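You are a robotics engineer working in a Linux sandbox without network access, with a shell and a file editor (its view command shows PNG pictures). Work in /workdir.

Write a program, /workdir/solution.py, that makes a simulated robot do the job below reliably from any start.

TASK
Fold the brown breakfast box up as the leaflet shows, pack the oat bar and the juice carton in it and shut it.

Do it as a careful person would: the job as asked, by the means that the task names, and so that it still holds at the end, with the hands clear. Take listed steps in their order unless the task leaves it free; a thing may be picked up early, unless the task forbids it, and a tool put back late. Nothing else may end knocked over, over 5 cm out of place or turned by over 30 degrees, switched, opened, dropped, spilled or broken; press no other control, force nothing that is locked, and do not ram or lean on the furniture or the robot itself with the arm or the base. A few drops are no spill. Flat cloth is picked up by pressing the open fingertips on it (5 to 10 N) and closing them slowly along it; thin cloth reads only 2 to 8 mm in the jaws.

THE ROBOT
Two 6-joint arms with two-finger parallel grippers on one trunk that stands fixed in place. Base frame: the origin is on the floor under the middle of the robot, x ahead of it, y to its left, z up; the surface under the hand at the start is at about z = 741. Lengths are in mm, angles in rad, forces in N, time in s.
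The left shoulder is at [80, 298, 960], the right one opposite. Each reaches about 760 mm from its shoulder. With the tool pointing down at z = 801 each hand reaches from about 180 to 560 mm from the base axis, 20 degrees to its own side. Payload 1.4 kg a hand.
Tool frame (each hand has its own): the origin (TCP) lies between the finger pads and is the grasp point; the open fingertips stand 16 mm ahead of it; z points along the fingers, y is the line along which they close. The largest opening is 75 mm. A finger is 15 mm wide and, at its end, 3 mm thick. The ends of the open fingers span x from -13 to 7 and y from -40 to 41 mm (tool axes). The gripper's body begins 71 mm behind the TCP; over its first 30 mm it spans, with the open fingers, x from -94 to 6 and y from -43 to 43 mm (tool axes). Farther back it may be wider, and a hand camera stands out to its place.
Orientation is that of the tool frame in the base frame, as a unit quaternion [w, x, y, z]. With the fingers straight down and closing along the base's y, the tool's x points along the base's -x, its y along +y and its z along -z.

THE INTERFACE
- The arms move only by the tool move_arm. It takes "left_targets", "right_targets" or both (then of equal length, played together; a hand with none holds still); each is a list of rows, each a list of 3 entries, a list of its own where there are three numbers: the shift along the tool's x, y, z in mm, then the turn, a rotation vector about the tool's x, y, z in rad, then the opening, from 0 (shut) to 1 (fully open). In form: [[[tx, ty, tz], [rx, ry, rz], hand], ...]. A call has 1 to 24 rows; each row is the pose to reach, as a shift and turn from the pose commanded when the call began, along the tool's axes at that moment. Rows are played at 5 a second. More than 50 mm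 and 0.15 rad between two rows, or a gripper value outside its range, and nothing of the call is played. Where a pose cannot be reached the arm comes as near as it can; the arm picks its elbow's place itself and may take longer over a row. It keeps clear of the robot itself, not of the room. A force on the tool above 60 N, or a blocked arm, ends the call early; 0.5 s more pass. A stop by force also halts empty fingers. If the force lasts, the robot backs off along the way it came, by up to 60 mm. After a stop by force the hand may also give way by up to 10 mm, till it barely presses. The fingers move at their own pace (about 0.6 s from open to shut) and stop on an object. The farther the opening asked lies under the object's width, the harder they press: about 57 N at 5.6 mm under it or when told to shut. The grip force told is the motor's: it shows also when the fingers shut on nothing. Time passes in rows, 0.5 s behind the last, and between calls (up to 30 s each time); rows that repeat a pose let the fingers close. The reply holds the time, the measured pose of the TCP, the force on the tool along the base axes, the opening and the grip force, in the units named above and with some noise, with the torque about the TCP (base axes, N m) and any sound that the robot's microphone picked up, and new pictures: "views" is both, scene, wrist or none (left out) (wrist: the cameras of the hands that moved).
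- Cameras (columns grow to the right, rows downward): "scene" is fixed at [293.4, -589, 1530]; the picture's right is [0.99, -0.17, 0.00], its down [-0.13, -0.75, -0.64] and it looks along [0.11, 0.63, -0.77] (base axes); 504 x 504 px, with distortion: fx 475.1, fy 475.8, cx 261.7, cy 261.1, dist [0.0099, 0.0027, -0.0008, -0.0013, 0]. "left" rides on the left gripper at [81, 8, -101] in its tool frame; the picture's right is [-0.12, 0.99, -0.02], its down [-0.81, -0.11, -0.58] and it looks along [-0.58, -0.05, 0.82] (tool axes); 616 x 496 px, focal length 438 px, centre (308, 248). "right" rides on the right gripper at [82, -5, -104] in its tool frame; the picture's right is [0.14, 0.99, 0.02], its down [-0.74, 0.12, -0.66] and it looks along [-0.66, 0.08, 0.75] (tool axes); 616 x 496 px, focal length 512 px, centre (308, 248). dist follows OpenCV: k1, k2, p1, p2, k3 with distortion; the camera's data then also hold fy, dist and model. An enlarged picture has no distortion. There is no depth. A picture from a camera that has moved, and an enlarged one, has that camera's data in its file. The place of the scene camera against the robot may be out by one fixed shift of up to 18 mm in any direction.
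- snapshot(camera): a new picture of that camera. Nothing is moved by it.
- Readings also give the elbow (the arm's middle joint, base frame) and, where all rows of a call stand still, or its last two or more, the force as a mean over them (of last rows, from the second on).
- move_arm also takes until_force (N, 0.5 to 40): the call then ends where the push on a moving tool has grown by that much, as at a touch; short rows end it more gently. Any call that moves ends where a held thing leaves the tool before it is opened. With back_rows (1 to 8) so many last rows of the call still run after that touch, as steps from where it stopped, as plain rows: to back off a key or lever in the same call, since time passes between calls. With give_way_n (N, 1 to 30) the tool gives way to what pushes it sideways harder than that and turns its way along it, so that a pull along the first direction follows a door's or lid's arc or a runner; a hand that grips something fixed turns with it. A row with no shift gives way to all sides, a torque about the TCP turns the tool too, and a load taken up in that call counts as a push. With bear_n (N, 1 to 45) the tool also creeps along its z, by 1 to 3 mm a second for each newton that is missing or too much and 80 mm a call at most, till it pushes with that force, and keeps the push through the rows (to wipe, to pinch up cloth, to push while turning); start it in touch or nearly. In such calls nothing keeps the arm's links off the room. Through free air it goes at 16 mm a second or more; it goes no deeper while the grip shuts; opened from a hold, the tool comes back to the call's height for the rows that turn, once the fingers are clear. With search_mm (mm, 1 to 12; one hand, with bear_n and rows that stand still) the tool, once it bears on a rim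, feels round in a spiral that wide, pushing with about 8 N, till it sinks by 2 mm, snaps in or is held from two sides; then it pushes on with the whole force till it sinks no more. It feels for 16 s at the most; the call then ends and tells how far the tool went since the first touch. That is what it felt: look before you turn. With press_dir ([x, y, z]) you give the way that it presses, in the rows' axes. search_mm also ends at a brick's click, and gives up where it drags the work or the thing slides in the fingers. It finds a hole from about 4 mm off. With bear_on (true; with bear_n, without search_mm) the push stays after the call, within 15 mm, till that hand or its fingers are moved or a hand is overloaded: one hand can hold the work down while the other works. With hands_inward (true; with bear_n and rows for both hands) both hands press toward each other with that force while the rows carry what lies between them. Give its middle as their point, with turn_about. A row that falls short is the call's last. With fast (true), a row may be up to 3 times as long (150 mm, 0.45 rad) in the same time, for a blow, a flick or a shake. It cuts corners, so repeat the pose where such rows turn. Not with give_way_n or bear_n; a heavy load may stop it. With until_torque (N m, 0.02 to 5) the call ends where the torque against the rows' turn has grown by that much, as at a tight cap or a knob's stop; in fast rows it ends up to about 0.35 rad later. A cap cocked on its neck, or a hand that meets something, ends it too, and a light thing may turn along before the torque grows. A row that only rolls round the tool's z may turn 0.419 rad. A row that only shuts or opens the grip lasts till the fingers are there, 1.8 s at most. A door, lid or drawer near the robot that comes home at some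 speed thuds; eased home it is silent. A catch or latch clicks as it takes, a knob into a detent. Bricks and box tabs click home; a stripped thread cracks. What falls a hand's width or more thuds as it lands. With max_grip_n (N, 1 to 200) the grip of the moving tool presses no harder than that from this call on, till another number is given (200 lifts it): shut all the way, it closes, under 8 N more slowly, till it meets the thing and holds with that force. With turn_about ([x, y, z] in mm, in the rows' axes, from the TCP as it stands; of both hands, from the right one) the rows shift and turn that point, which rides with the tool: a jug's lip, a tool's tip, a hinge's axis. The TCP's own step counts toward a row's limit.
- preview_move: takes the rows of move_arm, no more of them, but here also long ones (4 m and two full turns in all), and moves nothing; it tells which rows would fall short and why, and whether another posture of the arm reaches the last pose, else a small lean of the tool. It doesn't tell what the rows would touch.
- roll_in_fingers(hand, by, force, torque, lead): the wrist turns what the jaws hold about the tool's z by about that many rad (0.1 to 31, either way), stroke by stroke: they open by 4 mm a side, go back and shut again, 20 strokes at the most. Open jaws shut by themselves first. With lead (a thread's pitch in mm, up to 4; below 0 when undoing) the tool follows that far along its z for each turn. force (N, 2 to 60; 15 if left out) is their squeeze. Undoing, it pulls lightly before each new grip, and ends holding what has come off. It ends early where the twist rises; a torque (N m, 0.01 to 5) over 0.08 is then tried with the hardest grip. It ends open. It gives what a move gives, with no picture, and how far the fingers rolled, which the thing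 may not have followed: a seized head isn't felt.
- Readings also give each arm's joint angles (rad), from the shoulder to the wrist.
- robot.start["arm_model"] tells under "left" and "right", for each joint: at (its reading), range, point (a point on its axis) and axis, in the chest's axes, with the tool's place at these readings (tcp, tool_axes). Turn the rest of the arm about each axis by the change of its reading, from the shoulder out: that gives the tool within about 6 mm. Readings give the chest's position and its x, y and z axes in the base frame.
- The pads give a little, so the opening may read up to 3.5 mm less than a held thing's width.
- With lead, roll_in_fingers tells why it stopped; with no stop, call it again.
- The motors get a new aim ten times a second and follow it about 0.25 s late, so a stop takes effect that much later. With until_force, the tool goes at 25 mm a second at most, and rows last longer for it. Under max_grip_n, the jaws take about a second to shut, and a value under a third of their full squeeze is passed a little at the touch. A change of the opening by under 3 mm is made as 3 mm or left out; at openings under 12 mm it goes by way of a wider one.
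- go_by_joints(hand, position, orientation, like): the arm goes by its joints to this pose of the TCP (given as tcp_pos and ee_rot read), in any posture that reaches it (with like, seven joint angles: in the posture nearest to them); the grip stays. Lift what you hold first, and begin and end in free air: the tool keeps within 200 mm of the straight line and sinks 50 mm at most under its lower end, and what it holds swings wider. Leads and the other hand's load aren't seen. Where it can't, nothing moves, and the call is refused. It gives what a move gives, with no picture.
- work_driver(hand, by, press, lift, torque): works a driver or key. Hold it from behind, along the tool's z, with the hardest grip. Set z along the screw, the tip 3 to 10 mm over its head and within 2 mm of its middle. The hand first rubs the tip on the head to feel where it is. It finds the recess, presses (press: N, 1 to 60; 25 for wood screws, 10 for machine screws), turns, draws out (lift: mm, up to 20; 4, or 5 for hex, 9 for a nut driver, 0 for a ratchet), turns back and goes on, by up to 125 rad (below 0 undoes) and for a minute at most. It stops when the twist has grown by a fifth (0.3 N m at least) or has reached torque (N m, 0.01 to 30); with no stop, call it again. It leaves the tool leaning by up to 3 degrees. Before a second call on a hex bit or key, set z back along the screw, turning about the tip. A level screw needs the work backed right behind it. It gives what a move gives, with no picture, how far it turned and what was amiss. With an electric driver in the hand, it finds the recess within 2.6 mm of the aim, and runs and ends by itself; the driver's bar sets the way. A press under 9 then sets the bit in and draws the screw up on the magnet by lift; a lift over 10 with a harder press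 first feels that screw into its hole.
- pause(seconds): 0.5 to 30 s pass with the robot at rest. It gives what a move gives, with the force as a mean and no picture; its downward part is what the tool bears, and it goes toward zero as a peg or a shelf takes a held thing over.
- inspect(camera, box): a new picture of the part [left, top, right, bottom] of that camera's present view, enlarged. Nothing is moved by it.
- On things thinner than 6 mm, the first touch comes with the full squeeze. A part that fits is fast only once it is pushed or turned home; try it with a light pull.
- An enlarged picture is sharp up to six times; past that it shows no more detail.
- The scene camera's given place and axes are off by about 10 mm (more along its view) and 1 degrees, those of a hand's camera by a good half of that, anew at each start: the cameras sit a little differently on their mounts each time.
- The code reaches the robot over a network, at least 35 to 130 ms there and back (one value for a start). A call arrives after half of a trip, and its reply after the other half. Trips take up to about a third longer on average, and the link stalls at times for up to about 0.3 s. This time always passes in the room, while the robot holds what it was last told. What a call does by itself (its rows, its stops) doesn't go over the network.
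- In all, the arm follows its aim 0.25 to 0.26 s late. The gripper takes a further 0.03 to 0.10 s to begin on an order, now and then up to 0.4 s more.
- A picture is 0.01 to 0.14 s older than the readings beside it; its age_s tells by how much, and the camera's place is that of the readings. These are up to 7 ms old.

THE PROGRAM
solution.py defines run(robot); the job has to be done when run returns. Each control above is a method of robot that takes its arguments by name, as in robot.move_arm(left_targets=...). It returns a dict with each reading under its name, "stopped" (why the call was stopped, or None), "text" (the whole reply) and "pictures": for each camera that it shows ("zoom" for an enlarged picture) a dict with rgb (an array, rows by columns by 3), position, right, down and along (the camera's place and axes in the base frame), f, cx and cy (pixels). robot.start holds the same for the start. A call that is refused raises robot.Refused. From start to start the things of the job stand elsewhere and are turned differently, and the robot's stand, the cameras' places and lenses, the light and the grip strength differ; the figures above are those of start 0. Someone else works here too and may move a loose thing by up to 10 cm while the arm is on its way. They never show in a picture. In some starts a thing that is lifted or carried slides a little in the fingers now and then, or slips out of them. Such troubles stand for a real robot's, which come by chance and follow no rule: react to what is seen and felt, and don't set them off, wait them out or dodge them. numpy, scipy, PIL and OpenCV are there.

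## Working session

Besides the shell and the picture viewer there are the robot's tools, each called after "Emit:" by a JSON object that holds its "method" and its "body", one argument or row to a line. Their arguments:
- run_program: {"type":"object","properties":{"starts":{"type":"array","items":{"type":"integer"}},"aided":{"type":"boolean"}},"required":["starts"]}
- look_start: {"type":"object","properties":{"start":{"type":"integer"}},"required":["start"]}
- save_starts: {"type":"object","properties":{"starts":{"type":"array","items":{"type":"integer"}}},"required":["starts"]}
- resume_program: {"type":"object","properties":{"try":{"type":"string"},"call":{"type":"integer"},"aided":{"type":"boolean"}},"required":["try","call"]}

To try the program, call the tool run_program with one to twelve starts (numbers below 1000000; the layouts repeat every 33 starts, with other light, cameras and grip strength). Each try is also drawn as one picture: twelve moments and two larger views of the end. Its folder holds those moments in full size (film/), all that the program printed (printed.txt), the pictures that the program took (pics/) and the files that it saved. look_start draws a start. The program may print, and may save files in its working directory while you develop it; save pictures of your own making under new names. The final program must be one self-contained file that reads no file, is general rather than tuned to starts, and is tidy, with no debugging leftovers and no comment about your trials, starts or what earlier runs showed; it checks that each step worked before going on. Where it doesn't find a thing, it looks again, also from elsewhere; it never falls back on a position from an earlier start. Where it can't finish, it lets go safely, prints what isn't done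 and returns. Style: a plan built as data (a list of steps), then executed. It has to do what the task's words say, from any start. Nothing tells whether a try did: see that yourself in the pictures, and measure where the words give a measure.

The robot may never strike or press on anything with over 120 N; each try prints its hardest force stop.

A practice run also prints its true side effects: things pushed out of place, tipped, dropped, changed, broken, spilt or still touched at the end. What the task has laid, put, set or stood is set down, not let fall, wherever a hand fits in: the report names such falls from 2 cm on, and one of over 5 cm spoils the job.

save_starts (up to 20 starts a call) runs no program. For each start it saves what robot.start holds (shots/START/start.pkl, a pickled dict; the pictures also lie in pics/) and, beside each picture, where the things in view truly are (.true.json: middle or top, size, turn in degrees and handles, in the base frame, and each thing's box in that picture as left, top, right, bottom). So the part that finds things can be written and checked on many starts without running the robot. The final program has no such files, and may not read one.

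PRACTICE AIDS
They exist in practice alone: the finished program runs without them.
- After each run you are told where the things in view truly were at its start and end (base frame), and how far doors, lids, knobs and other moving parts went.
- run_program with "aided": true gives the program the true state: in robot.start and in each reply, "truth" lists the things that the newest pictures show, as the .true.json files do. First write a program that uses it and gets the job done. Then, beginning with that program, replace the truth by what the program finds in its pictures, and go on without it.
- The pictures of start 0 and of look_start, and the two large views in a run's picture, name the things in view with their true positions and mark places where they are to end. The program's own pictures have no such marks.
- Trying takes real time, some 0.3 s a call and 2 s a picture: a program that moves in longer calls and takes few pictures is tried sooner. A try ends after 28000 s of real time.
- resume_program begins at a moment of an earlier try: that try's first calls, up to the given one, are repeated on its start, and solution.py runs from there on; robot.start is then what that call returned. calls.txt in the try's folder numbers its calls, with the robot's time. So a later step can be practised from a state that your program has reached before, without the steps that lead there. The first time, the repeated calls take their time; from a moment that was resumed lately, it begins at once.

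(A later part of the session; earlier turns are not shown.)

```bash
cd /workdir && cat src/d_see.py src/e_items.py
```

```text
# ------------------------------------------------------------------------------------ seeing

CARD_WARMTH = .42  # log(red / blue) of the card against the grey table
# Cross-sections of a finger and of the gripper's body: z, least x, thickness.
FINGER_SECTIONS = [(17, -6, 3.5), (-1, -10, 7), (-21, -23, 14), (-51, -66, 26), (-71, -94, 28)]


def camera_pose(picture):
    pose = shift(*picture["position"])
    pose[:3, :3] = Rotation.from_matrix(np.transpose([picture[k] for k in ("right", "down", "along")])).as_matrix()
    return pose


def sample(image, pixels):
    pixels = pixels.astype("f")
    return cv2.remap(image, pixels[..., 0], pixels[..., 1], cv2.INTER_LINEAR, borderValue=np.nan)


class Camera:
    """A hand's camera: its place on the tool, and the colour that it gives to grey things."""

    def __init__(self, arm, picture):
        self.arm, self.white = arm, np.ones(3, "f")
        self.on_tool = inv(arm.tool(arm.q)) @ camera_pose(picture)

    def pose(self, view):
        arm = self.arm
        return arm.base @ arm.tool(arm.true_joints(view.q, view.motion, view.wrench)) @ self.on_tool @ arm.mount

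    def tip_to_see(self, point, orientation, distance):
        """The fingertips' pose that shows a point just above the fingers."""
        camera = orientation @ inv(TIP) @ self.on_tool
        return shift(*(point - apply(camera, unit(np.array([0, -.2, 1])) * distance))) @ orientation

    def learn_white(self, views):
        """Takes the table's colour for grey, or the fingers' where the table is burnt out."""
        table = np.vstack([view.raw[::4, ::4][~view.hidden[::4, ::4]] for view in views])
        warmth = np.log(table[:, 0] / table[:, 2])
        table = table[abs(warmth - np.percentile(warmth, 20)) < .08]
        if np.mean(table.max(1) > 250) > .8:
            table = np.vstack([view.raw[view.hidden][::16] for view in views])
        self.white = np.median(table[table.max(1) <= 250], 0)


class View:
    """One picture of a hand's camera, with the pixels marked that the robot itself hides."""

    def __init__(self, camera, picture, other):
        arm = camera.arm
        q = arm.inverse(camera_pose(picture) @ inv(camera.on_tool))
        self.camera, self.q = camera, arm.q if q is None else q
        self.command, self.motion, self.wrench = arm.command, arm.motion, arm.wrench
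        self.pose = camera.pose(self)
        self.focal, self.centre = picture["f"], np.array([picture["cx"], picture["cy"]]) - .5
        self.raw = cv2.GaussianBlur(picture["rgb"].astype("f"), (0, 0), .7) + 1
        hidden = np.zeros(self.raw.shape[:2], "uint8")
        tool = self.pose @ inv(camera.on_tool @ arm.mount)
        hulls = [list(itertools.product((-94, 12), (-60, 60), (-68, -85)))]
        for jaw, pair in itertools.product((1, -1), zip(FINGER_SECTIONS, FINGER_SECTIONS[1:])):
            hulls.append([(x, jaw * (arm.width / 2 + y), z) for z, back, thick in pair
                          for x in (back, 7) for y in (-1, thick)])
        for hull in hulls:
            pixels = self.project(apply(tool, hull))[0].clip(-5000, 5000)
            cv2.fillConvexPoly(hidden, cv2.convexHull(pixels.astype("int32")), 1)
        for pixel, depth, radius in zip(*self.project(other.balls(other.q, other.width)), BALLS[:, 4]):
            if depth > radius and abs(pixel).max() < 2000:
                cv2.circle(hidden, pixel.astype(int), int(1.15 * radius * self.focal / depth), 1, -1)
        self.hidden = cv2.dilate(hidden, np.ones((13, 13))) > 0

    def moved(self, change):
        view = copy.copy(self)
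        view.pose = self.pose @ change
        return view

    def project(self, points):
        local = (points - self.pose[:3, 3]) @ self.pose[:3, :3]
        return local[..., :2] / np.maximum(local[..., 2:], 1) * self.focal + self.centre, local[..., 2]

    def rays(self, pixels):
        return np.c_[(pixels - self.centre) / self.focal, np.ones(len(pixels))] @ self.pose[:3, :3].T

    def on_level(self, pixels, height):
        rays = self.rays(pixels)
        return self.pose[:3, 3] + rays * ((height - self.pose[2, 3]) / np.minimum(rays[:, 2:], -.01))

    def card(self):
        """For each pixel 1 where it shows card, 0 where it doesn't, and NaN where it is hidden."""
        red, green, blue = cv2.split(self.raw / self.camera.white)
        warmth = np.log(red / blue)
        card = (warmth / CARD_WARMTH - .5) * 1.6 + .5
        burnt = (self.raw[..., 0] > 251) * np.minimum((253 - self.raw[..., 2]) / 16, warmth / .07)
        card = np.maximum(card, burnt).clip(0, 1) * (red > .95 * green).astype("f")
        card[self.hidden | (self.raw.max(-1) < 14)] = np.nan
        return card

    def darkness(self):
        """How much darker each pixel is than the ground around it, as on slots and cut edges."""
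        grey = cv2.GaussianBlur(self.raw[..., 1], (0, 0), .8)
        dark = 1 - grey / cv2.morphologyEx(grey, cv2.MORPH_CLOSE, np.ones((17, 17)))
        dark[self.hidden] = np.nan
        return dark


def blank_map():
    """The flat blank at two cells a millimetre, each cell holding its panel's number plus one."""
    cells = np.zeros((1400, 1400), "uint8")
    for number, panel in enumerate(PANELS.values(), 1):
        cv2.fillPoly(cells, [np.round((panel.outline + 350) * 32).astype("int32")], number, shift=4)
    return cells


def rim_samples(step=3.5):
    """Points along all panels' edges: the panel's number, the point, and the outward direction."""
    rows = []
    for number, panel in enumerate(PANELS.values()):
        for start, end in zip(panel.outline, np.roll(panel.outline, -1, 0)):
            count, (x, y) = int(norm(end - start) / step), unit(end - start)
            rows += [(number, *(start + (end - start) * (k + .5) / count), 0, y, -x, 0) for k in range(count)]
    rows = np.array(rows)
    return rows[:, 0].astype(int), rows[:, 1:4], rows[:, 4:]


BLANK = blank_map()
RIM_PANEL, RIM_POINT, RIM_OUTWARD = rim_samples()
SLOT_POINT = np.array([(x, y * s, THICK - .5) for x in (-101.5, 101.5) for s in (-1, 1) for y in range(25, 47, 3)])
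MOVES_WITH = np.array([[hangs_on(name, other) for other in CREASES] for name in PANELS])


def ray_lengths(panels, origin, rays):
    """How far each ray runs till it meets each of the panels; infinite where it misses."""
    lengths = np.full((len(rays), len(panels)), np.inf)
    for column, (name, pose) in enumerate(panels.items()):
        start, way = (origin - pose[:3, 3]) @ pose[:3, :3], rays @ pose[:3, :3] + 1e-12
        outline = PANELS[name].outline
        low, high = (np.r_[outline.min(0), 0] - start) / way, (np.r_[outline.max(0), THICK] - start) / way
        near, far = np.minimum(low, high).T, np.maximum(low, high).T
        enter, leave = np.maximum(np.maximum(*near[:2]), near[2]), np.minimum(np.minimum(*far[:2]), far[2])
        through = np.flatnonzero((enter < leave) & (enter > 0))
        cell = np.round((start + way[through] * (enter + leave)[through, None] / 2 + 350) * 2).astype(int)
        hit = through[BLANK[cell[:, 1], cell[:, 0]] > 0]
        lengths[hit, column] = enter[hit]
    return lengths


def find_flat(views, guess, reach, turns):
    """Lays the blank's shape over the views seen from above. Gives its best pose near a guess."""
    cell, half = 5, 350
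    axis = np.arange(-half - reach, half + reach + 1, cell)
    ground = apply(guess, np.dstack([*np.meshgrid(axis, axis), np.full((len(axis),) * 2, THICK)]))
    votes = np.array([sample(view.card(), view.project(ground)[0]) - .5 for view in views])
    votes = np.nansum(votes, 0) / np.maximum(np.isfinite(votes).sum(0), 1)
    shape = cv2.resize((BLANK > 0).astype("f"), (141, 141), interpolation=cv2.INTER_AREA)
    found = []
    for angle in turns:
        turned = cv2.warpAffine(shape, cv2.getRotationMatrix2D((70, 70), -float(angle), 1), (141, 141))
        _, score, _, place = cv2.minMaxLoc(cv2.matchTemplate(votes.astype("f"), turned, cv2.TM_CCORR))
        found.append((2 * score / shape.sum(), angle, place))
    score, angle, place = max(found)
    return guess @ shift(*(np.array(place) * cell - reach)) @ rz(angle), score


class Fit:
    """Fits the folding box to the card's outline and to the floor's slots in some views.

    `loose` holds how far the box's pose may be off (x, y, z in mm, then turns in degrees), and
    `creases` the same for those creases that may have moved.
    """

    OFFSETS = np.arange(-44., 45)
    VIEW_ERRORS = (.6, .6, .6, .2, .2, .2, .4)  # a camera's shift and turn, and the outline's bias

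    def __init__(self, box, views, loose, creases=None, idle=1.):
        self.start, self.views = box, views
        self.cues = [(view.card(), view.darkness()) for view in views]
        spread = np.r_[loose, [(creases or {}).get(name, idle) for name in CREASES], self.VIEW_ERRORS * len(views)]
        self.change, self.covariance = np.zeros(len(spread)), np.zeros((len(spread),) * 2)
        for share in (1, .7, .45, .3, .18, .1, .05, .02, 0, 0):
            self.step(spread, self.covariance + np.diag(share * spread) ** 2)
        self.box = self.moved_box()

    def moved_box(self):
        angles = {name: self.start.angles[name] + change for name, change in zip(CREASES, self.change[6:])}
        return Box(self.start.pose @ shift(*self.change[:3]) @ turn(np.radians(self.change[3:6])), angles)

    def step(self, spread, doubt):
        box = self.moved_box()
        found = [self.match(box, number, doubt) for number in range(len(self.views))]
        slopes, misses, scales, self.panel = (np.concatenate(column) for column in zip(*found))
        self.agrees = abs(misses) < 2.5 * np.minimum(scales, 1.5)
        seen = np.isfinite(misses)
        slopes, misses, scales, update = slopes[seen], misses[seen], scales[seen], np.zeros(len(spread))
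        for tighten in (1.5, .8, .5):
            left = (misses - slopes @ update) / np.maximum(scales * tighten, .7)
            weighted = slopes.T / (1 + left ** 2) / (2.5 * scales) ** 2
            self.covariance = inv(weighted @ slopes + np.diag(spread ** -2))
            update = self.covariance @ (weighted @ misses - self.change / spread ** 2)
        self.change += update

    @staticmethod
    def landmarks(panels, eye):
        """The points of the box's outline and of its slots, with the direction that they run in."""
        poses = np.array(list(panels.values()))[RIM_PANEL]
        points = np.einsum("nij,nj->ni", poses[:, :3, :3], RIM_POINT) + poses[:, :3, 3]
        outward, up = np.einsum("nij,nj->ni", poses[:, :3, :3], RIM_OUTWARD), poses[:, :3, 2]
        from_above, from_outside = (((eye - points) * axis).sum(1, keepdims=True) > 0 for axis in (up, outward))
        points = np.vstack([points + THICK * up * (from_above != from_outside), apply(panels["floor"], SLOT_POINT)])
        along = np.vstack([np.cross(up, outward) * (2 * from_above - 1), 0 * SLOT_POINT + panels["floor"][:3, 1]])
        return points, along, np.r_[RIM_PANEL, np.zeros(len(SLOT_POINT), int)], np.arange(len(points)) < len(RIM_PANEL)

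    def match(self, box, number, doubt):
        """Seeks each landmark across its own direction in one view."""
        view, panels = self.views[number], box.panels()
        own = slice(22 + 7 * number, 29 + 7 * number)
        error = self.change[own]
        view = view.moved(shift(*error[:3]) @ turn(np.radians(error[3:6])))
        eye = view.pose[:3, 3]
        points, along, panel, rim = self.landmarks(panels, eye)
        pixels, depth = view.project(points)
        across = unit(view.project(points + along)[0] - pixels) @ [[0, 1], [-1, 0]]
        shown = np.flatnonzero((depth > 40) & (abs(pixels - view.centre) < view.centre - 4).all(1))
        beside = ray_lengths(panels, eye, view.rays((pixels + 2 * across * rim[:, None])[shown])).min(1)
        beyond = ray_lengths(panels, eye, view.rays((pixels + 7 * across)[shown])).min(1)
        shown = shown[np.where(rim[shown], np.isinf(np.minimum(beside, beyond)), beside > depth[shown] - 4)]
        points, pixels, depth, across, panel, rim = (v[shown] for v in (points, pixels, depth, across, panel, rim))
        if not len(shown):
            return np.zeros((0, len(doubt))), depth, depth, panel

        pull = np.c_[across * view.focal, -(across * (pixels - view.centre)).sum(1)] / depth[:, None]
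        pull = pull @ view.pose[:3, :3].T
        slopes = np.zeros((len(points), len(doubt)))
        slopes[:, :6] = self.pose_slopes(box.pose, points, pull)
        slopes[:, own] = np.c_[-self.pose_slopes(view.pose, points, pull), rim]
        for column, name in enumerate(CREASES):
            point, axis = crease(name)
            twist = np.cross(points - apply(panels[name], point), pull) @ panels[name][:3, :3] @ axis
            slopes[:, 6 + column] = np.radians(twist) * MOVES_WITH[panel, column]
        scales = np.sqrt((slopes @ doubt * slopes).sum(1) + .5 + (.25 * view.focal / depth) ** 2)

        lines = pixels[:, None] + across[:, None] * (self.OFFSETS + (error[6] - .4) * rim[:, None])[..., None]
        card, dark = (sample(cue, lines) for cue in self.cues[number])
        width = len(self.OFFSETS) - 6
        edge = sum(card[:, 3 - k:][:, :width] - card[:, 3 + k:][:, :width] for k in (1, 2, 3)) / 3
        line = sum(dark[:, k:][:, :width] * weight for k, weight in enumerate((1, 2, 3, 4, 3, 2, 1))) / 9
        answer, offsets = np.where(rim[:, None], edge, line), self.OFFSETS[3:-3]
        clear = np.isfinite(answer[:, width // 2])
        answer = np.nan_to_num(answer, nan=9)
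        before, here, after = answer[:, :-2], answer[:, 1:-1], answer[:, 2:]
        reach = abs(offsets[1:-1]) / (2.5 * scales[:, None] + 2)
        merit = ((here >= before) & (here > after) & (here > .4) & (here < 9) & (reach < 1)) * (here - .3 * reach)
        rows, best = np.arange(len(points)), merit.argmax(1)
        before, here, after = before[rows, best], here[rows, best], after[rows, best]
        misses = offsets[1 + best] + (after - before) / np.maximum(4 * here - 2 * before - 2 * after, 1e-3)
        misses[merit[rows, best] <= 0] = np.nan
        keep = clear | np.isfinite(misses)
        return slopes[keep], misses[keep], scales[keep], panel[keep]

    @staticmethod
    def pose_slopes(pose, points, pull):
        return np.c_[pull @ pose[:3, :3], np.radians(np.cross(points - pose[:3, 3], pull) @ pose[:3, :3])]

    def support(self, name="floor"):
        """The share of the landmarks in sight, on a panel and on all that hang on it, that were found."""
        chosen = np.array([hangs_on(panel, name) for panel in PANELS])[self.panel]
        return self.agrees[chosen].sum() / max(chosen.sum(), 8)

    def doubt(self, name):
        return np.sqrt(np.diag(self.covariance)[6 + CREASES.index(name)])


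class Calibration:
    """Finds the arms' errors and the flat blank's place from many views of the blank."""

    SPREAD = np.r_[[6] * 3, 12, 4, 4, [10] * 3, 4, 4, 9, [15] * 3, [45] * 3, .7, 1.2, 3, 1, 2]

    def __init__(self, cameras, guess):
        self.cameras, self.guess, self.place = cameras, guess, guess
        self.sightings, self.values = [], np.zeros(50)

    def add(self, view):
        """Fits the blank in a view and, if it fits, solves anew."""
        view.pose = view.camera.pose(view)
        rough, _ = find_flat([view], self.place, 50, np.arange(-10, 11, 2))
        fit = max((Fit(Box(pose), [view], (10, 10, 15, 4, 4, 3), idle=.01) for pose in (self.place, rough)),
                  key=lambda fit: fit.agrees.sum())
        if fit.support() > .6 and fit.agrees.sum() > 50:
            weight = np.linalg.cholesky(inv(fit.covariance[:6, :6])).T
            self.sightings.append((view, inv(view.pose) @ fit.box.pose, weight))
            self.solve()
        return fit

    def misfits(self, values):
        self.place = self.guess @ shift(*values[:3]) @ rz(values[3])
        for camera, errors in zip(self.cameras, values[4:].reshape(2, -1)):
            camera.arm.set_errors(errors)
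        rows = []
        for view, seen, weight in self.sightings:
            error = inv(self.place) @ view.camera.pose(view) @ seen
            rows.append(weight @ np.r_[error[:3, 3], np.degrees(rotvec(error))])
        return np.array(rows)

    def solve(self):
        spread = np.r_[100, 100, 30, 20, self.SPREAD, self.SPREAD]
        rows = self.misfits(self.values)
        slopes = np.stack([(self.misfits(self.values + .1 * step) - rows) * 10 for step in np.eye(50)], -1)
        weights = np.ones(len(rows))
        for _ in range(6):
            weighted = slopes * weights[:, None, None]
            update = -np.linalg.solve(np.einsum("nki,nkj->ij", weighted, slopes) + np.diag(spread ** -2.),
                                      np.einsum("nki,nk->i", weighted, rows) + self.values / spread ** 2)
            weights = 1 / (1 + (norm(rows + slopes @ update, axis=1) / 4) ** 4)
        self.values = self.values + update
        self.misfits(self.values)

    def agreeing(self, camera):
        """How many of a camera's sightings the solution explains."""
        if not self.sightings:
            return 0
        misfits = norm(self.misfits(self.values), axis=1)
        return sum(view.camera is camera and misfit < 5 for (view, _, _), misfit in zip(self.sightings, misfits))


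def search(box, views, steps):
    """Moves the box and its creases, coarse to fine, till it best covers the card in the views.

    `steps` maps "x", "y", "turn" and crease names to their first step.
    """
    pixels = np.mgrid[4:616:10, 4:496:10].reshape(2, -1).T
    probes = []
    for view in views:
        vote = view.card()[pixels[:, 1], pixels[:, 0]] - .5
        on_table = (abs(view.on_level(pixels, box.pose[2, 3])[:, :2] - (440, 0)) < (220, 460)).all(1)
        vote = np.where(on_table | (vote < 0), vote, vote / 3)
        probes.append((view.pose[:3, 3], view.rays(pixels[np.isfinite(vote)]), vote[np.isfinite(vote)]))

    def changed(change):
        pose = box.pose @ shift(change.get("x", 0), change.get("y", 0)) @ rz(change.get("turn", 0))
        return Box(pose, {name: angle + change.get(name, 0) for name, angle in box.angles.items()})

    def cover(change):
        panels = changed(change).panels()
        score = sum(vote[np.isfinite(ray_lengths(panels, eye, rays)).any(1)].sum() for eye, rays, vote in probes)
        return score - .2 * sum((value / steps[name]) ** 2 for name, value in change.items())

    best = dict.fromkeys(steps, 0.)
    for scale, count in ((1, 3), (1, 2), (.5, 2), (.5, 1), (.25, 1)):
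        for name, step in steps.items():
            best = max(({**best, name: best[name] + k * scale * step} for k in range(-count, count + 1)), key=cover)
    return changed(best)


class Item:
    """A thing to pack. Its pose is on the table under its middle, with x along its length."""

    CORNERS = np.array(list(itertools.product((-.5, .5), (-.5, .5), (0, 1))))
    WAYS = np.c_[cos(np.arange(0, 360, 10)), sin(np.arange(0, 360, 10))]

    def __init__(self, name, size, weight, grip, colour):
        self.name, self.weight, self.grip, self.colour = name, weight, grip, colour
        self.usual = self.size = np.array(size, float)
        self.pose = None

    def block(self):
        return Block(self.pose @ shift(z=self.size[2] / 2), self.size / 2)

    def mask(self, view):
        tones = np.log(view.raw / view.camera.white)
        return (self.colour(*cv2.split(tones)) & ~view.hidden & (view.raw.max(-1) > 25)).astype("uint8")

    def spot(self, view, level):
        """The likeliest patch of this thing's colour on the table: its merit, place and outline."""
        mask, balanced = self.mask(view), view.raw / view.camera.white
        grey = (np.ptp(np.log(balanced), axis=-1) < .17) & (balanced[..., 1] > .4)
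        count, labels = cv2.connectedComponents(cv2.dilate(mask, np.ones((45, 45))))
        found = []
        for label in np.flatnonzero(np.bincount(labels[mask > 0], minlength=count) > 150):
            hull = cv2.convexHull(np.argwhere((labels == label) & (mask > 0))[:, ::-1].astype("int32"))[:, 0]
            ground = view.on_level(hull, level + self.size[2] / 2)
            place, sides, _ = cv2.minAreaRect(ground[:, :2].astype("f"))
            ring = cv2.polylines(np.zeros_like(mask), [hull], True, 1, 30)
            ring = (cv2.fillConvexPoly(ring, hull, 0) > 0) & ~view.hidden
            fill = max(sides) / self.usual[0]
            if 130 < place[0] < 740 and abs(place[1]) < 660 and .3 < fill < 1.9 and grey[ring].mean() > .3:
                found.append((grey[ring].mean() * min(fill, 1), np.array([*place, level]), hull))
        return max(found, key=lambda entry: entry[0], default=None)

    def measure(self, views, level):
        """Fits a brick to the outlines in some views. Gives how well it fits, in mm."""
        spots = [(view, *spot[1:]) for view in views if (spot := self.spot(view, level))]
        if not spots:
            return np.inf
        sights = []
        for view, place, hull in spots:
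            edge = cv2.dilate(np.pad(view.hidden[1:-1, 1:-1], 1, constant_values=1).astype("uint8"), np.ones((13, 13)))
            outermost = hull[(hull @ self.WAYS.T).argmax(0)]
            sights.append((view, (outermost * self.WAYS).sum(1), edge[outermost[:, 1], outermost[:, 0]] > 0,
                           view.project(place)[1] / view.focal))

        def brick(values, shape):
            return shift(*values[:2], level) @ rz(values[2]), shape * (1 + values[[3, 3, 4]] / 100)

        def misfit(values, shape):
            pose, size = brick(values, shape)
            rows = [values[3:] / 2 + (values[3:] / 8) ** 5]
            for view, extent, cut, scale in sights:
                over = ((view.project(apply(pose, self.CORNERS * size))[0] @ self.WAYS.T).max(0) - extent) * scale - .5
                rows.append(np.where(over < 0, over, ~cut * over / (1 + abs(over)) ** .7))
            return np.concatenate(rows)

        fits = [(least_squares(misfit, [*spots[0][1][:2], angle, 0, 0], args=(shape,), max_nfev=30), shape)
                for shape in (self.usual, self.usual[[0, 2, 1]]) for angle in (0, 45, 90, 135)]
        best, shape = min(fits, key=lambda entry: entry[0].cost)
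        self.pose, self.size = brick(best.x, shape)
        whole = sum(np.mean(~cut) for _, _, cut, _ in sights)
        return np.sqrt(np.mean(best.fun ** 2)) if whole > .85 else 9.

    def seen_at(self, pose, view, slack):
        """Whether a view shows this thing's colour at a pose, and next to none just beside it."""
        def count(margin):
            corners = view.project(apply(pose, self.CORNERS * (self.size + (2 * margin, 2 * margin, 2))))[0]
            hull = cv2.convexHull(corners.clip(-5000, 5000).astype("int32"))
            area = cv2.fillConvexPoly(np.zeros_like(mask), hull, 1) & ~view.hidden
            return (mask & area).sum(), area.sum()

        mask = self.mask(view)
        (within, area), (near, _), (around, _) = count(0), count(slack), count(slack + 20)
        return within > .08 * area + 50 and near > .96 * around


def breakfast():
    return {"oat bar": Item("oat bar", (111, 38, 18), .4, 6, lambda r, g, b: (g - r > .17) & (g - b > .08)),
            "juice carton": Item("juice carton", (82.5, 48, 31), 1.3, 10,
                                 lambda r, g, b: (r - b > .7) & (r - g > .3) & (r > -1))}
```

```bash
cd /workdir && cat src/g_prepare.py src/h_walls.py
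```

```text
# ------------------------------------------------------------------------------ getting ready

# For the right hand: where its camera stands and which way it looks.
SURVEY = [(350, -220, -85), (250, -350, -10), (230, -150, 15), (300, -300, 80)]
# For the right hand: the offset of the point looked at, swing, way of the lean, lean, distance.
TOUR = [(90, 0, 90, 35, 40, 290), (90, 0, 60, 70, 20, 340), (90, 0, 90, 0, 50, 290), (0, 0, 80, 0, 30, 320),
        (0, -110, 60, -70, 50, 280), (60, 0, 90, -70, 50, 280), (0, -60, 0, -30, 10, 330), (60, 0, -90, -70, 20, 300),
        (60, 0, -90, 0, 0, 320), (90, 0, -90, 0, 40, 290), (0, -110, -90, 35, 50, 280), (0, -110, -30, 70, 50, 330),
        (0, 40, -90, 70, 55, 280)]

# For the right hand: where a thing may wait, the best place first.
ASIDE = [(585, -335), (500, -370), (400, -370), (520, -440), (400, -480)]


def survey(job, side):
    views = []
    for x, y, way in SURVEY:
        job.fly(side, shift(x + 80 * cos(way), side * (y + 80 * sin(way)), 975) @ aim(180 + side * way, 180, 3), FULL)
        views.append(job.view(side))
    job.rest(side)
    return views


def learn_the_place(job):
    """Finds the flat blank and the two things, and calibrates both arms on the blank."""
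    for side in sorted(NAMES, key=lambda side: side * job.arms[side].goal[1, 3]):
        job.rest(side)
    views = {side: survey(job, side) for side in NAMES}
    for side, camera in job.cameras.items():
        camera.learn_white(views[side])
    rough, _ = find_flat(views[1] + views[-1], shift(380, 0, 740), 280, range(-180, 180, 4))
    calibration = Calibration(list(job.cameras.values()), rough)
    middle = apply(rough, (0, 40, 0))
    for side, camera in job.cameras.items():
        for dx, dy, *way in TOUR:
            point = np.clip(middle[0], 370, 410) + dx, side * (np.clip(side * middle[1] - 60, -150, 30) + dy), 740
            if job.face(side, np.array(point), *way):
                views[side].append(job.view(side))
                calibration.add(views[side][-1])
        job.rest(side)
        camera.arm.learn_lag(views[side])
    if min(map(calibration.agreeing, job.cameras.values())) < 7:
        raise Trouble("the views of the blank do not agree")
    job.box, job.level = Box(calibration.place), calibration.place[2, 3]
    job.far = max(farthest(job.box.pose) + 8, 630)
    for arm in job.arms.values():
        arm.goal = arm.base @ arm.tool(arm.true_joints(arm.wanted)) @ TIP
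    for view in views[1] + views[-1]:
        view.pose = view.camera.pose(view)
    for item in job.items.values():
        guess_item(job, item, views[1] + views[-1])


def farthest(pose):
    return max((panel.outline @ pose[0, :2]).max() for panel in PANELS.values()) + pose[0, 3]


def guess_item(job, item, views):
    """Takes the place that the most views agree on."""
    spots = [spot for view in views if (spot := item.spot(view, job.level))]
    if spots:
        def backing(spot):
            return sum(merit * max(0, 1 - norm(place - spot[1]) / 70) for merit, place, _ in spots)
        item.pose = shift(*max(spots, key=backing)[1])
    return bool(spots)


def side_of(job, item):
    return 1 if item.pose[1, 3] < job.box.pose[1, 3] else -1


def find_item(job, item):
    """Measures a thing from close by, and looks round for it if it is not there."""
    for _ in range(4):
        error = np.inf
        if item.pose is not None:
            side = side_of(job, item)
            views = [job.view(side) for swing in (55, -55) if job.face(side, item.pose[:3, 3], swing, distance=290)]
            error = item.measure(views, job.level)
        if error < 2.5:
            return
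        if np.isinf(error):
            for side in NAMES:
                job.rest(side)
            guess_item(job, item, survey(job, 1) + survey(job, -1))
    raise Trouble(f"the {item.name} is not to be found")


def grip_pose(item, flip, lean, slant=0):
    """The fingertips' pose in a thing's own frame, for a grip across its middle."""
    orientation = rz(flip) @ rx(slant) @ aim(0, 0, lean)
    height = 6.5 + .1 * lean + item.size[1] / 2 * abs(sin(slant))
    along = orientation[:3, 2]
    return shift(*(0, 0, item.size[2] / 2) + along * (height - item.size[2] / 2) / along[2]) @ orientation


def take(job, item, grip):
    """Grips a thing. Gives up, with the hand above it, if it has been moved meanwhile."""
    side, before = side_of(job, item), item.pose
    arm, opening = job.arms[side], min(item.size[1] + 24, FULL)
    job.fly(side, before @ grip @ shift(z=-45), opening)
    if not item.seen_at(before, job.view(side), 6):
        return False
    job.go(side, grip, frame=before, speed=50)
    job.rig.settle(arm)
    job.go(side, At(opening=0), dwell=7, max_grip_n=item.grip)
    if not holds(job, side, item):
        job.let_go(side, opening, 45)
        return False
    return True


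def holds(job, side, item):
    return -8 < job.arms[side].width - item.size[1] < 14


def place_aside(job, side):
    """The best place beside the blank that it does not sweep over on its way to lying square."""
    card = np.vstack([apply(stage, RIM_POINT) for stage in squaring(job, np.linspace(0, 1, 12))])
    places = [job.stand_at(x, y * side, job.bearing(side, (x, y * side))) for x, y in ASIDE]
    return max(places, key=lambda place: min((abs(apply(inv(place), card)[:, :2]) - (60, 26)).max(1).min(), 15))


def is_aside(job, item):
    place = place_aside(job, side_of(job, item))
    return apart(place, item.pose)[0] < 25 and abs(wrap(heading(item.pose) - heading(place), 180)) < 25


def way_aside(job, item, side):
    """A grip, and the places and height by which it takes a thing aside or, failing that, nearer to hand.

    A thing that can only be gripped askew is not lifted, but slid.
    """
    arm, options = job.arms[side], []
    router = Router(arm, job.arms[-side], job.blocks()[1:2], FULL)
    for flip, lean, slant in itertools.product((0, 180), (-22, -10, 5, 15, 22, 28, 35), (0, 7, -7, 14, -14, 21, -21)):
        grip, handy = grip_pose(item, flip, lean, slant), job.stand_at(440, -300 * side, 180 - flip)
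        distance, angle = apart(item.pose, handy)
        goals = [(40, blend(item.pose, handy, 1 / max(1, distance / 110, angle / 60)))]
        goals += [(0, place_aside(job, side) @ rz(-flip))] * (abs(slant) < 10)
        for cost, goal in goals:
            places = [blend(item.pose, goal, share) for share in np.linspace(0, 1, 6)]
            postures = [arm.solve(place @ grip @ shift(z=-back)) for place in places for back in (0, 50)]
            if all(q is not None and q[2] > .45 for q in postures):
                room = router.gaps(np.array(postures)).min()
                cost += 2 * abs(slant) + abs(lean - 12) / 3 + max(0, 20 - room)
                options += [(cost, grip, places, 12 * (abs(slant) < 10))] * bool(room > 0)
    if not options:
        raise Trouble(f"the {item.name} is out of reach")
    return min(options, key=lambda option: option[0])[1:]


def put_aside(job, name):
    """Moves a thing, just above the table, to where it is out of the way and easy to take."""
    item = job.items[name]
    for _ in range(7):
        find_item(job, item)
        side = side_of(job, item)
        if is_aside(job, item):
            return job.rest(side)
        grip, places, lift = way_aside(job, item, side)
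        if take(job, item, grip):
            carried = [At(place @ shift(z=lift) @ grip, force=(0, 0, item.weight * bool(lift))) for place in places]
            job.go(side, carried[0], *carried, frame=BASE, speed=80)
            job.go(side, places[-1] @ grip, frame=BASE, speed=30)
            job.let_go(side, FULL, 50)
            item.pose = places[-1]
    raise Trouble(f"the {name} is still in the way")


PRESS_POINTS = [(0, -95, 0), (0, 100, 0), (0, 200, 0), (0, 290, 0)] + [
    (side * x, y, 0) for side in NAMES for x, y in ((215, 0), (140, 0), (70, -95), (70, 100), (120, 210))]


def look_at_blank(job):
    views = [job.view(side) for side in NAMES
             if job.face(side, apply(job.box.pose, (0, 40, 0)) - (0, 100 * side, 0), distance=320)]
    rough, _ = find_flat(views, job.box.pose, 140, range(-40, 41, 4))
    job.adopt(Fit(Box(job.stand_at(*rough[:2, 3], heading(rough))), views, (8, 8, .01, .01, .01, 3), idle=.5))


def squaring(job, shares):
    """Poses of the blank on its way to lying square before the robot, clear of the leaflet's stand."""
    stages = [blend(job.box.pose, job.stand_at(min(job.far - 330, 325), 10, -91), share) for share in shares]
    limit = max(job.far, farthest(job.box.pose))
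    return [shift(min(0, limit - farthest(stage))) @ stage for stage in stages]


def square_blank(job):
    """Slides and turns the blank under two fingertips till its lid points away from the robot."""
    for _ in range(8):
        look_at_blank(job)
        distance, angle = apart(*squaring(job, (0, 1)))
        if distance < 12 and angle < 3:
            return
        stages = squaring(job, np.linspace(0, min(1.7, 45 / max(angle, 1), 190 / distance), 6))
        paths = {side: press_path(job, side, stages) for side in NAMES}
        for side, path in paths.items():
            job.fly(side, shift(z=25) @ path[0].pose, 0)
        job.together(paths, frame=BASE, speed=55)
        job.box = Box(stages[3])  # the blank follows the fingers only about half the way
    raise Trouble("the blank does not slide into place")


def press_path(job, side, stages):
    """Waypoints that press a fingertip on the blank, take it through the stages and lift it off."""
    def misplacement(point):
        return max(norm(apply(stage, point)[:2] - (400, stage[1, 3] * .6 - 190 * side)) for stage in stages)

    points = [apply(stage, min(PRESS_POINTS, key=misplacement)) + (0, 0, 5) for stage in stages]
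    bearing = job.bearing(side, points[2])
    lean = np.interp(max(norm(point - job.arms[side].shoulder) for point in points), (380, 520), (0, 20))
    poses = [shift(*point) @ aim(bearing + 65 * side, bearing, lean) for point in points]
    press = np.array([0, 0, -3.5])
    path = [At(poses[0]), At(poses[0], force=press)]
    for pose, before, after in zip(poses, [points[0]] + points, [points[1]] + points[1:]):
        path.append(At(pose, force=press + 1.6 * unit(after - before)))
    return path + [path[-1], At(poses[-1], force=press), At(shift(z=25) @ poses[-1])]


# ------------------------------------------------------------------- the front and back walls

X, Y, Z = np.eye(3)


def one_finger(point, orientation, toward, opening, force=(0, 0, 0)):
    """The waypoint that puts one fingertip at a point: of the two, the one that lies toward a direction."""
    jaw = np.sign(orientation[:3, 1] @ toward)
    return At(shift(*point) @ orientation @ shift(y=-jaw * opening / 2), opening, force)


def edge_grip(x, y, wrist, camera):
    """A pinch on the flat blank, with the wrist and the camera toward two bearings at right angles."""
    return shift(x, y, THICK / 2) @ aim(camera, wrist, 90)


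def tilted(side, angle):
    """Lifts one side of the box by turning it about the floor's other side."""
    return about((-108 * side, 0, 0), ry(-angle * side))


def flick_ear(job, push):
    """Lifts the right back ear off the table, by pushing a fingertip on its edge and drawing it up."""
    def at(point, force=(0, 0, 0)):
        return one_finger(point, aim(-90, 0, 10), X, 50, force)

    edge = np.array([167, 96, 0.])
    job.reach(1, at(edge + (5, 0, 30)).pose, 50)
    job.go(1, at(edge + (5, 0, 6)), at(edge + 4 * X, -1.5 * Z), *[at(edge, (-push, 0, up)) for up in (-2.5, -1, 0, 1)],
           speed=30)
    folds = [swung("right back ear", 0, angle) for angle in (12, 24, 36, 48, 60)]
    job.go(1, *[at(apply(fold, edge), fold[:3, :3] @ (-push, 0, 1)) for fold in folds],
           at(edge + (-15, 0, 55)), at(edge + (10, 0, 70)), speed=60)
    job.box.angles["right back ear"] = 20


def take_back_ear(job):
    """Pinches the right back ear while the left hand holds the blank down. Gives the grip on the flat wall."""
    ear, angles = "right back ear", job.box.angles
    pin = shift(-40, 15, THICK) @ aim(200, 200, 20)
    job.reach(-1, shift(z=25) @ pin, FULL)
    job.go(-1, pin, At(force=-4 * Z), speed=60)
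    for push in (5.5, 7, 8.5, 6.5, 8):
        if angles[ear] < 14 and angles["back wall"] < 15:
            job.go(-1, At(force=-4 * push * Z))
            flick_ear(job, push)
            job.look(1, (110, 60, 0), {ear: 15}, ((-50, 0, 25),))
    if angles[ear] < 14 and angles["back wall"] < 15:
        raise Trouble("the ear does not come off the table")

    orientation, wall = aim(-90, 0, 45) @ ry(16), swung("back wall", angles["back wall"])
    points = [((185, 103, 35), 36), ((180, 103, 7), 36), ((148, 103, 7), 36)]
    points += [(apply(swung(ear, 0, angle), (105 + out, 103, 0)), opening)
               for out, angle, opening in ((42, 25, 36), (38, 45, 30), (16, 45, 20), (16, 45, 12))]
    path = [one_finger(point, orientation, X, opening) for point, opening in points]
    grip = shift(*apply(swung(ear, 0, 45), (121, 103, THICK / 2))) @ orientation
    job.reach(1, wall @ path[0].pose, 36)
    job.go(1, *path, At(grip, 0), frame=job.box.pose @ wall, speed=80, dwell=3)
    job.go(-1, At(), shift(z=40) @ pin)
    angles[ear] = 45
    job.check_pinch(1)
    return grip


def raise_back_wall(job):
    """The right hand draws the back wall up by its ear; the left takes it over and keeps it upright."""
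    def hold(angle, out=0):
        return swung("back wall", angle) @ edge_grip(-93, 123, 148, 58) @ shift(z=-out)

    job.look(1, (60, 40, 0), {"back wall": 3, "right back ear": 3})
    grip = take_back_ear(job)
    job.reach(-1, shift(-260, -30, 110) @ aim(-110))
    job.go(1, *[swung("back wall", angle) @ grip for angle in np.linspace(job.box.angles["back wall"], 73, 7)])
    job.box.angles["back wall"], job.box.pose = 71, job.stand_at(360, -25, -81)
    job.go(1, swung("back wall", 73) @ grip, speed=60)
    job.look(-1, (-70, 60, 30), {"back wall": 6, "lid": 2}, loose=(12, 12, 2, 2, 1, 4))

    angle = job.box.angles["back wall"]
    job.reach(-1, hold(angle, 80), 40)
    job.go(-1, hold(angle))
    job.pinch(-1)
    job.holder = -1
    job.let_go(1)
    job.together({-1: [hold(between) for between in np.linspace(angle, 94, 4)],
                  1: [shift(260, 0, 120) @ aim(-60, -20, 35)]})
    job.box.pose = job.stand_at(475, -15, -86)
    job.box.angles.update({"back wall": 92, "right back ear": 22})
    job.go(-1, hold(94), speed=50)
    job.arms[-1].insist(1)
    job.go(-1, hold(94), At(force=-Z))
    job.look(1, (60, 0, 30), {"back wall": 5, "right back ear": 8, "lid": 2})
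    if job.box.angles["back wall"] < 85:
        raise Trouble("the back wall is not upright")


def raise_front_wall(job):
    """The left hand tips the box, so that the right can pinch the front ear and draw the wall up by it."""
    def grip(wall, ear, out=0):
        return swung("right front ear", wall, ear) @ edge_grip(127, -102.5, -42, -132) @ shift(z=-out)

    held, tilt = inv(job.box.pose) @ job.arms[-1].goal, tilted(1, 8)
    job.reach(1, tilt @ shift(60, 0, 30) @ grip(0, 40), 50)
    job.together({-1: [tilt @ held], 1: [At(), tilt @ shift(50, 0, -14) @ grip(0, 40)]})
    job.go(1, tilt @ shift(8, 0, -14) @ grip(0, 40), At(tilt @ shift(z=-6) @ grip(0, 40), 24),
           At(tilt @ grip(0, 40), 0), speed=50, dwell=3)
    job.together({-1: [At(held, force=-2 * Z)], 1: [grip(0, 52)]}, speed=60)
    job.check_pinch(1, -1)
    job.go(1, *[At(grip(wall, np.interp(wall, (0, 40, 80, 105), (52, 35, -10, -5))), force=-2 * Z)
                for wall in np.linspace(0, 105, 8)])
    job.go(1, grip(80, 0), grip(60, 5), speed=80)
    job.let_go(1)
    job.box.angles.update({"front wall": 52, "right front ear": 0})
    job.look(1, (60, -30, 30), {"front wall": 10, "right front ear": 12, "back wall": 3})
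    if job.box.angles["front wall"] < 35:
        raise Trouble("the front wall did not come up")


def crease_front_wall(job):
    """Presses the front wall far over, so that it stands upright when it has sprung back."""
    def pose(y, z, lean):
        return shift(-35, y, z) @ ry(12) @ aim(0, -90, lean)

    def on_wall(angle):
        return pose(*apply(swung("front wall", angle), (0, -122.5, -1.5))[1:], np.interp(angle, (40, 140), (25, 12)))

    def push(angle):
        return np.interp(angle, (50, 90, 138, 142, 150), (0, 3.5, 6, 10, 20)) * apply(rx(-min(angle, 150)), Z)

    def press(angles, speed):
        job.together({1: [At(on_wall(angle), force=push(angle)) for angle in angles],
                      -1: [At(force=(0, min(0, .5 - push(angle) @ (0, 1, .4 * (angle > 90))), -1)) for angle in angles]},
                     speed=speed)

    job.reach(1, pose(-135, 100, 15), 0)
    job.go(1, pose(-130, 25, 22))
    press((55, 65, 78, 90, 100, 110, 120, 130, 138), 60)
    press((142, 150, 160), 40)
    job.rig.call("pause", seconds=15)
    press((130, 115), 50)
    job.together({1: [on_wall(angle) for angle in (100, 85, 70, 60)] + [pose(-110, 120, 15)], -1: [At(force=-Z)]}, speed=50)
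    job.box.angles.update({"front wall": 97, "right front ear": -43, "left front ear": -43})
    job.look(1, (60, -30, 30), {"front wall": 8, "right front ear": 15, "left front ear": 15, "back wall": 3})
    if job.box.angles["front wall"] < 86:
        raise Trouble("the front wall does not stay upright")
```

```bash
cd /workdir && cat src/i_sides.py src/j_pack.py; cat w/lg w/ed.py w/hd.py; cat solution.py
```

```text
# ------------------------------------------------------------------- the ears and side walls

ENDS = {1: "back", -1: "front"}
# For the right hand, with the ear at 0, 45, 100 and 145 degrees: camera's side, way of the lean, lean.
EAR_AIMS = {1: [(-115, -14, 54), (-115, -8, 49), (-130, -30, 47), (-135, -60, 42)],
            -1: [(-150, -75, 22), (-135, -37, 42), (-130, -20, 42), (-130, -10, 42)]}


def fold_ear(job, side, end):
    """Sweeps an ear far into the box with the shut fingers, so that it springs back to about square."""
    def at(angle, out=47, up=20):
        point = apply(swung(ear, angles[wall], angle), (side * (105 + out), end * (66.5 + up), -2.5))
        way = [np.interp(angle, (0, 45, 100, 145), column) for column in zip(*EAR_AIMS[end])]
        return shift(*point) @ mirrored(side, aim(*way))

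    wall, ear, angles = f"{ENDS[end]} wall", f"{NAMES[side]} {ENDS[end]} ear", job.box.angles
    if job.holder < 0 and abs(angles["back wall"] - 89.5) > 1:
        held = inv(job.box.pose) @ job.arms[-1].goal
        job.go(-1, At(swung("back wall", 89.5 - angles["back wall"]) @ held, force=-2 * Z))
        angles["back wall"] = 89.5
    start = angles[ear]
    if end > 0:
        approach = [at(start, 100, 70), at(start - 20, 95, 30), at(start - 30)]
    else:
        approach = [at(start - 35, 55, 100), at(start - 35, 55)]
    job.reach(side, approach[0], 0)
    job.go(side, *approach)
    job.go(side, *map(at, np.linspace(start - 10, 147, 9)), speed=70)
    job.rig.call("pause", seconds=10)
    job.go(side, *map(at, np.linspace(130, 55, 5)), shift(45 * side, 0, 65) @ at(55), speed=80)
    angles[ear] = 83
    job.look(side, (80 * side, 0, 30), {ear: 8, "front wall": 3, "back wall": 3})


def side_wall_finger(side, x, y, z, lean, back, opening, force=(0, 0, 0)):
    """A waypoint for the finger that faces the middle of the box, given as for the right hand."""
    at = one_finger((x, y, z), ry(lean) @ rx(back) @ aim(-90), -X, opening)
    return At(mirrored(side, at.pose), opening, np.multiply(force, (side, 1, 1)))


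def roll_side_wall(job, side):
    """Scoops a side wall up, rolls its inner part over the ears and draws it in between the fingers."""
    def under(x, z, lean):
        return side_wall_finger(side, x, 0, z, lean, 25, 0)

    def on_wall(outer, inner, lean, opening, push):
        fold = swung("right inner wall", outer, inner / 2, inner / 2)
        return side_wall_finger(side, *apply(fold, (224, 15, -1.5)), lean, 38, opening, push * fold[:3, 2])

    held = inv(job.box.pose) @ job.arms[-side].goal
    job.reach(side, under(275, 60, 45).pose, 0)
    job.together({-side: [tilted(side, 7) @ held], side: [At(), under(268, 10, 52)]})
    job.go(side, under(232, 10, 52), speed=60)
    job.together({-side: [At(tilted(side, -1) @ held, force=-6 * Z)], side: [under(225, 30, 55)]}, speed=60)
    job.go(side, *itertools.starmap(on_wall, [(20, 35, 58, 0, .5), (40, 30, 58, 0, 1), (60, 20, 55, 0, 1),
                                              (78, 12, 55, 0, 1), (90, 15, 55, 0, 1.5)]), speed=80)
    job.go(side, *itertools.starmap(on_wall, [(90, 25, 55, 30, 1.5), (90, 32, 55, 60, 1.5), (90, 50, 48, 60, 1.5),
                                              (90, 70, 34, 60, 2), (90, 90, 18, 60, 2), (90, 105, 8, 58, 2),
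                                              (90, 120, 4, 55, 2), (90, 135, 0, 52, 2)]),
           side_wall_finger(side, 72, 15, 26, 0, 38, 50, -2 * Z), speed=60)
    if apart(job.arms[side].tip(), job.arms[side].goal)[0] > 18:
        raise Trouble("the inner wall does not roll in")
    job.go(side, *[side_wall_finger(side, x, 15, 27, 0, 38, opening)
                   for x, opening in ((72, 42), (80, 32), (89, 22), (96, 14))], dwell=1)
    name = NAMES[side]
    job.box.angles.update({f"{name} {part}": 90 for part in ("outer wall", "wall top", "inner wall", "front ear", "back ear")})
    job.box.angles["front wall"] = 88.5
    seat_tabs(job, side)


def seat_tabs(job, side):
    """Presses the wall's top down with the palm while the fingers guide the tabs to their slots."""
    def at(z, opening, down=0):
        return At(mirrored(side, shift(104.5, 24, z) @ rx(46) @ aim(-90)), opening, -down * Z)

    clicks = job.rig.clicks
    job.go(side, At(opening=20), at(32, 20), at(21, 20), at(21, 20, 8), speed=25)
    for opening, push in ((7.5, 14), (6.5, 14), (8, 16), (5.5, 16), (7, 20), (4, 20), (0, 20), (8.5, 24), (7, 24), (6, 24)):
        job.go(side, at(21, opening, push - 4), *[at(21, opening, push)] * 10)
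        job.go(side, at(21, 14, push), dwell=6)
        if job.rig.clicks >= clicks + 2:
            break
    job.go(side, at(21, None), at(21, 24), At(), at(110, 24), speed=80)
    job.look(side, (60 * side, 0, 30))
    if job.rig.clicks < clicks + 2:
        raise Trouble("the tabs did not click")


def hold_side_wall(job, side, x, y, angle):
    """Takes the box over by a finished side wall and sets it at a place."""
    grip = shift(105 * side, -5, 35) @ rx(39) @ aim(-90)
    if job.holder != side:
        job.reach(side, grip @ shift(z=-70), 30)
        job.go(side, grip)
        job.pinch(side)
        if job.holder:
            job.let_go(-side, 30, 90)
        job.holder = side
    job.rest(-side)
    job.box.pose = job.stand_at(x, y, angle)
    job.go(side, At(grip, force=-2 * Z), At(), At(), At(opening=22), speed=40, dwell=2)
    job.rig.settle(job.arms[side])
    job.pinch(side)
    job.go(side, At(force=-2 * Z))
    job.look(-side, (-70 * side, 0, 30), {"back wall": 2})


# ----------------------------------------------------------------------------------- packing

def pack(job, name, y, roll):
    """Lays a thing lengthwise in the box, at its own hand's end, while the other hand holds the box.

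    The thing goes in rolled toward the front by `roll`, which keeps the hand off the open lid.
    """
    item = job.items[name]
    side = side_of(job, item)
    arm = job.arms[side]
    hold_side_wall(job, -side, 450, 90 * side, -90 - 25 * side)
    find_item(job, item)
    flip = 180 * (cos(heading(item.pose) - job.bearing(side, item.pose[:3, 3])) < 0)
    grip = grip_pose(item, flip, 20)
    if not take(job, item, grip):
        raise Trouble(f"the {name} was not taken")

    def at(x, y, z, roll=0):
        pose = shift(side * x, y, z + item.size[1] / 2 * abs(sin(roll))) @ rx(roll) @ rz(90 - 90 * side - flip)
        return At(pose @ grip, force=item.weight * Z)

    x = 91 - item.size[0] / 2
    job.go(side, At(shift(z=15) @ inv(job.box.pose) @ arm.goal, force=item.weight * Z), speed=50)
    job.go(side, at(270, 50, 20), at(250, -15, 30), at(190, -15, 90, roll), at(x, 0, 90, roll), speed=100)
    job.go(side, at(x, 0, 70, roll), at(x, y, 20, roll), speed=50)
    job.rig.settle(arm)
    job.go(side, at(x, y, THICK, roll).pose, speed=30)
    job.go(side, At(opening=arm.width + 9), dwell=3, max_grip_n=200)
    job.go(side, shift(z=20) @ arm.goal @ shift(z=-70), frame=BASE, speed=60)
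    item.pose = job.box.pose @ shift(side * x, y, THICK)
    job.look(side, (0, 0, 20))


def push_back(job, name):
    """Pushes a packed thing to the back wall, to make room before it."""
    item = job.items[name]
    side = side_of(job, item)
    x = (inv(job.box.pose) @ item.pose)[0, 3]

    def at(y, z):
        return shift(x, y, z) @ rx(np.interp(y, (-20, 25), (0, 12))) @ mirrored(side, aim(0, 0, 20))

    job.reach(side, at(-20, 90), 0)
    job.go(side, at(-20, 10), speed=80)
    job.rig.settle(job.arms[side])
    job.go(side, At(at(60 - item.size[1], 10), force=.7 * Y), speed=50, dwell=3)
    job.go(side, at(-5, 12), at(-20, 90), speed=80)
    job.look(side, (0, 0, 20))
#!/bin/bash
# show the log of the newest run(s)
n=$(ls /workdir/runs | tail -1 | cut -c1-3)
for f in /workdir/runs/${RUN:-$n}*/log.txt; do echo $f | cut -d/ -f4; grep -v '^\[' $f | sed -n "/${1:-.}/,\$p" | sed 's/  */ /g; s/\[ /[/g' | cut -c1-190; done
def rep(f,*pairs):
    f='/workdir/src/'+f if '/' not in f else f;s=open(f).read()
    for a,b in zip(pairs[::2],pairs[1::2]):
        assert s.count(a)==1,(s.count(a),a);s=s.replace(a,b)
    open(f,'w').write(s)
def redef(f,text):
    """replace (or append) the top-level defs/classes, or indented methods, given in text"""
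    import re
    f='/workdir/src/'+f if '/' not in f else f;s=open(f).read();text=text.strip('\n');ind=re.match(' *',text).group()
    for part in re.split(r'\n\n+(?=%s(?:def|class) )'%ind,text):
        head=re.match(r' *(def|class) \w+',part).group();m=list(re.finditer(r'^%s\b.*\n(?:\n*%s .*\n)*'%(head,ind),s,re.M));assert len(m)<2,head
        if m:s=s[:m[0].start()]+part.rstrip('\n')+'\n'+s[m[0].end():]
        else:s+=('\n' if ind else '\n\n')+part.rstrip('\n')+'\n'
    open(f,'w').write(s)
exec(open('/workdir/w/mo.py').read());import pickle,glob,time,sys
for f_ in sorted(glob.glob('/workdir/src/[a-z]_*.py')):exec(compile(open(f_).read(),f_,'exec'))
np.set_printoptions(suppress=True,precision=1,linewidth=220)
exec(open('/workdir/w/dev.py').read())
def run(robot):develop(robot,first=21,resume=('079',399),keep=1,items=0)
```

```bash
cd /workdir && w/lg; ls runs/083*; tail -5 runs/083*/calls.txt | cut -c1-400; grep -h '!!' runs/*/log.txt | sed 's/!! [0-9]*//; s/[0-9.]\+/N/g' | sort | uniq -c | sort -rn | cut -c1-300 | head -30
```

```text
083_start6
== 399: 21 tuck the flap in
401 l [10 82 50] e[-0.5 -0.6 2.5] f[-0.4 -0.4 0.5] w0.0
403 r [0 -25 170] e[-1. 0.2 0.4] f[0.2 -0. 0.1] w75.1 | l [10 82 50] e[-0. -0.5 2.2] f[-0.7 -0.6 0.6] w0.0
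 flap=43.5 lid=45.1
405 r [0 -26 162] e[-1.7 1.4 2.2] f[-0.3 1.6 -2.2] w75.1 | l [10 82 50] e[0.1 -0.7 2. ] f[-1.3 -2.2 1.1] w0.0
 flap=54.7 lid=45.1
407 r [0 -24 154] e[-1.5 1.9 2.5] f[-0. 2.4 -2.5] w75.1 | l [10 82 50] e[1.1 -3.4 4.4] f[-1.5 -2.7 1.7] w0.0
 flap=70.2 lid=45.2
409 r [0 -21 146] e[-0.8 -0.2 0.4] f[0.3 3.4 -2.5] w75.1 | l [10 82 50] e[1. -2.9 4.1] f[-1.8 -3.7 2.2] w0.0
 flap=83.0 lid=47.0
411 r [0 -16 140] e[-1.1 -0.8 -2.5] f[0.3 4.6 -2.9] w75.1 | l [10 82 50] e[1. -2.7 3.8] f[-2.1 -4.6 2.7] w0.0
 flap=98.0 lid=49.2
413 r [0 -14 134] e[-1.2 -3. 2. ] f[0.1 5.4 -4. ] w65.3 | l [10 82 50] e[1.3 -3.4 4.4] f[-2.1 -4.2 2.8] w0.0
 flap=107.3 lid=48.1
415 r [0 -11 130] e[-1.1 -1.9 3. ] f[0.1 5.7 -4.4] w57.8 | l [10 82 50] e[1.6 -3.7 5.5] f[-1.8 -3.4 2.7] w0.0
 flap=122.2 lid=48.3
417 r [0 -20 123] e[1. 6.4 -2.3] f[0.4 4.1 -5.3] w45.1 | l [10 82 50] e[2.9 -0.8 7. ] f[-1.6 -2.3 2.3] w0.0
 flap=128.5 lid=49.3
 !! 419 ['stopped in row 3 (right hand): the held thing left the tool; the commanded pose is now the measured one'] stopped in row 3 (right hand): the held thing left the tool; the commanded
TROUBLE 419 a move was stopped: stopped in row 3 (right hand): the held thing left the tool; the commanded pose is now the measured one ['tuck_flap:106', 'press:93', 'together:51']
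calls.txt
film
film.png
log.txt
pics
printed.txt
solution.py
state_399.pkl
state_last.pkl
415 986.2 s move_arm
416 986.3 s snapshot
417 987.5 s move_arm
418 987.5 s snapshot
419 989.6 s move_arm
     13     ["right hand out of reach, approached as far as the arm can: row N (row N: the arm would meet the robot's body; short by N mm and N rad)"] 
      5     ['right hand out of reach, approached as far as the arm can: row N (row N: joint N at its end (N is at the shoulder); short by N mm and N rad)'] 
      3     ['stopped in row N (right hand): the held thing left the tool; the commanded pose is now the measured one'] stopped in row N (right hand): the held thing left the tool; the commanded pose is now the measured one
      3     ['heard: click, click'] 
      2     ['N times; it has an f, cx and cy of its own'] 
      1     ['right hand out of reach, approached as far as the arm can: row N (row N: the arm would meet the other arm; short by N mm and N rad)'] 
      1     ["left hand out of reach, approached as far as the arm can: row N (row N: the arm would meet the robot's body; short by N mm and N rad)", "right hand out of reach, approached as far as the arm can: row N (row N: the arm would meet the robot's body; short by N mm and N rad)"] 
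```

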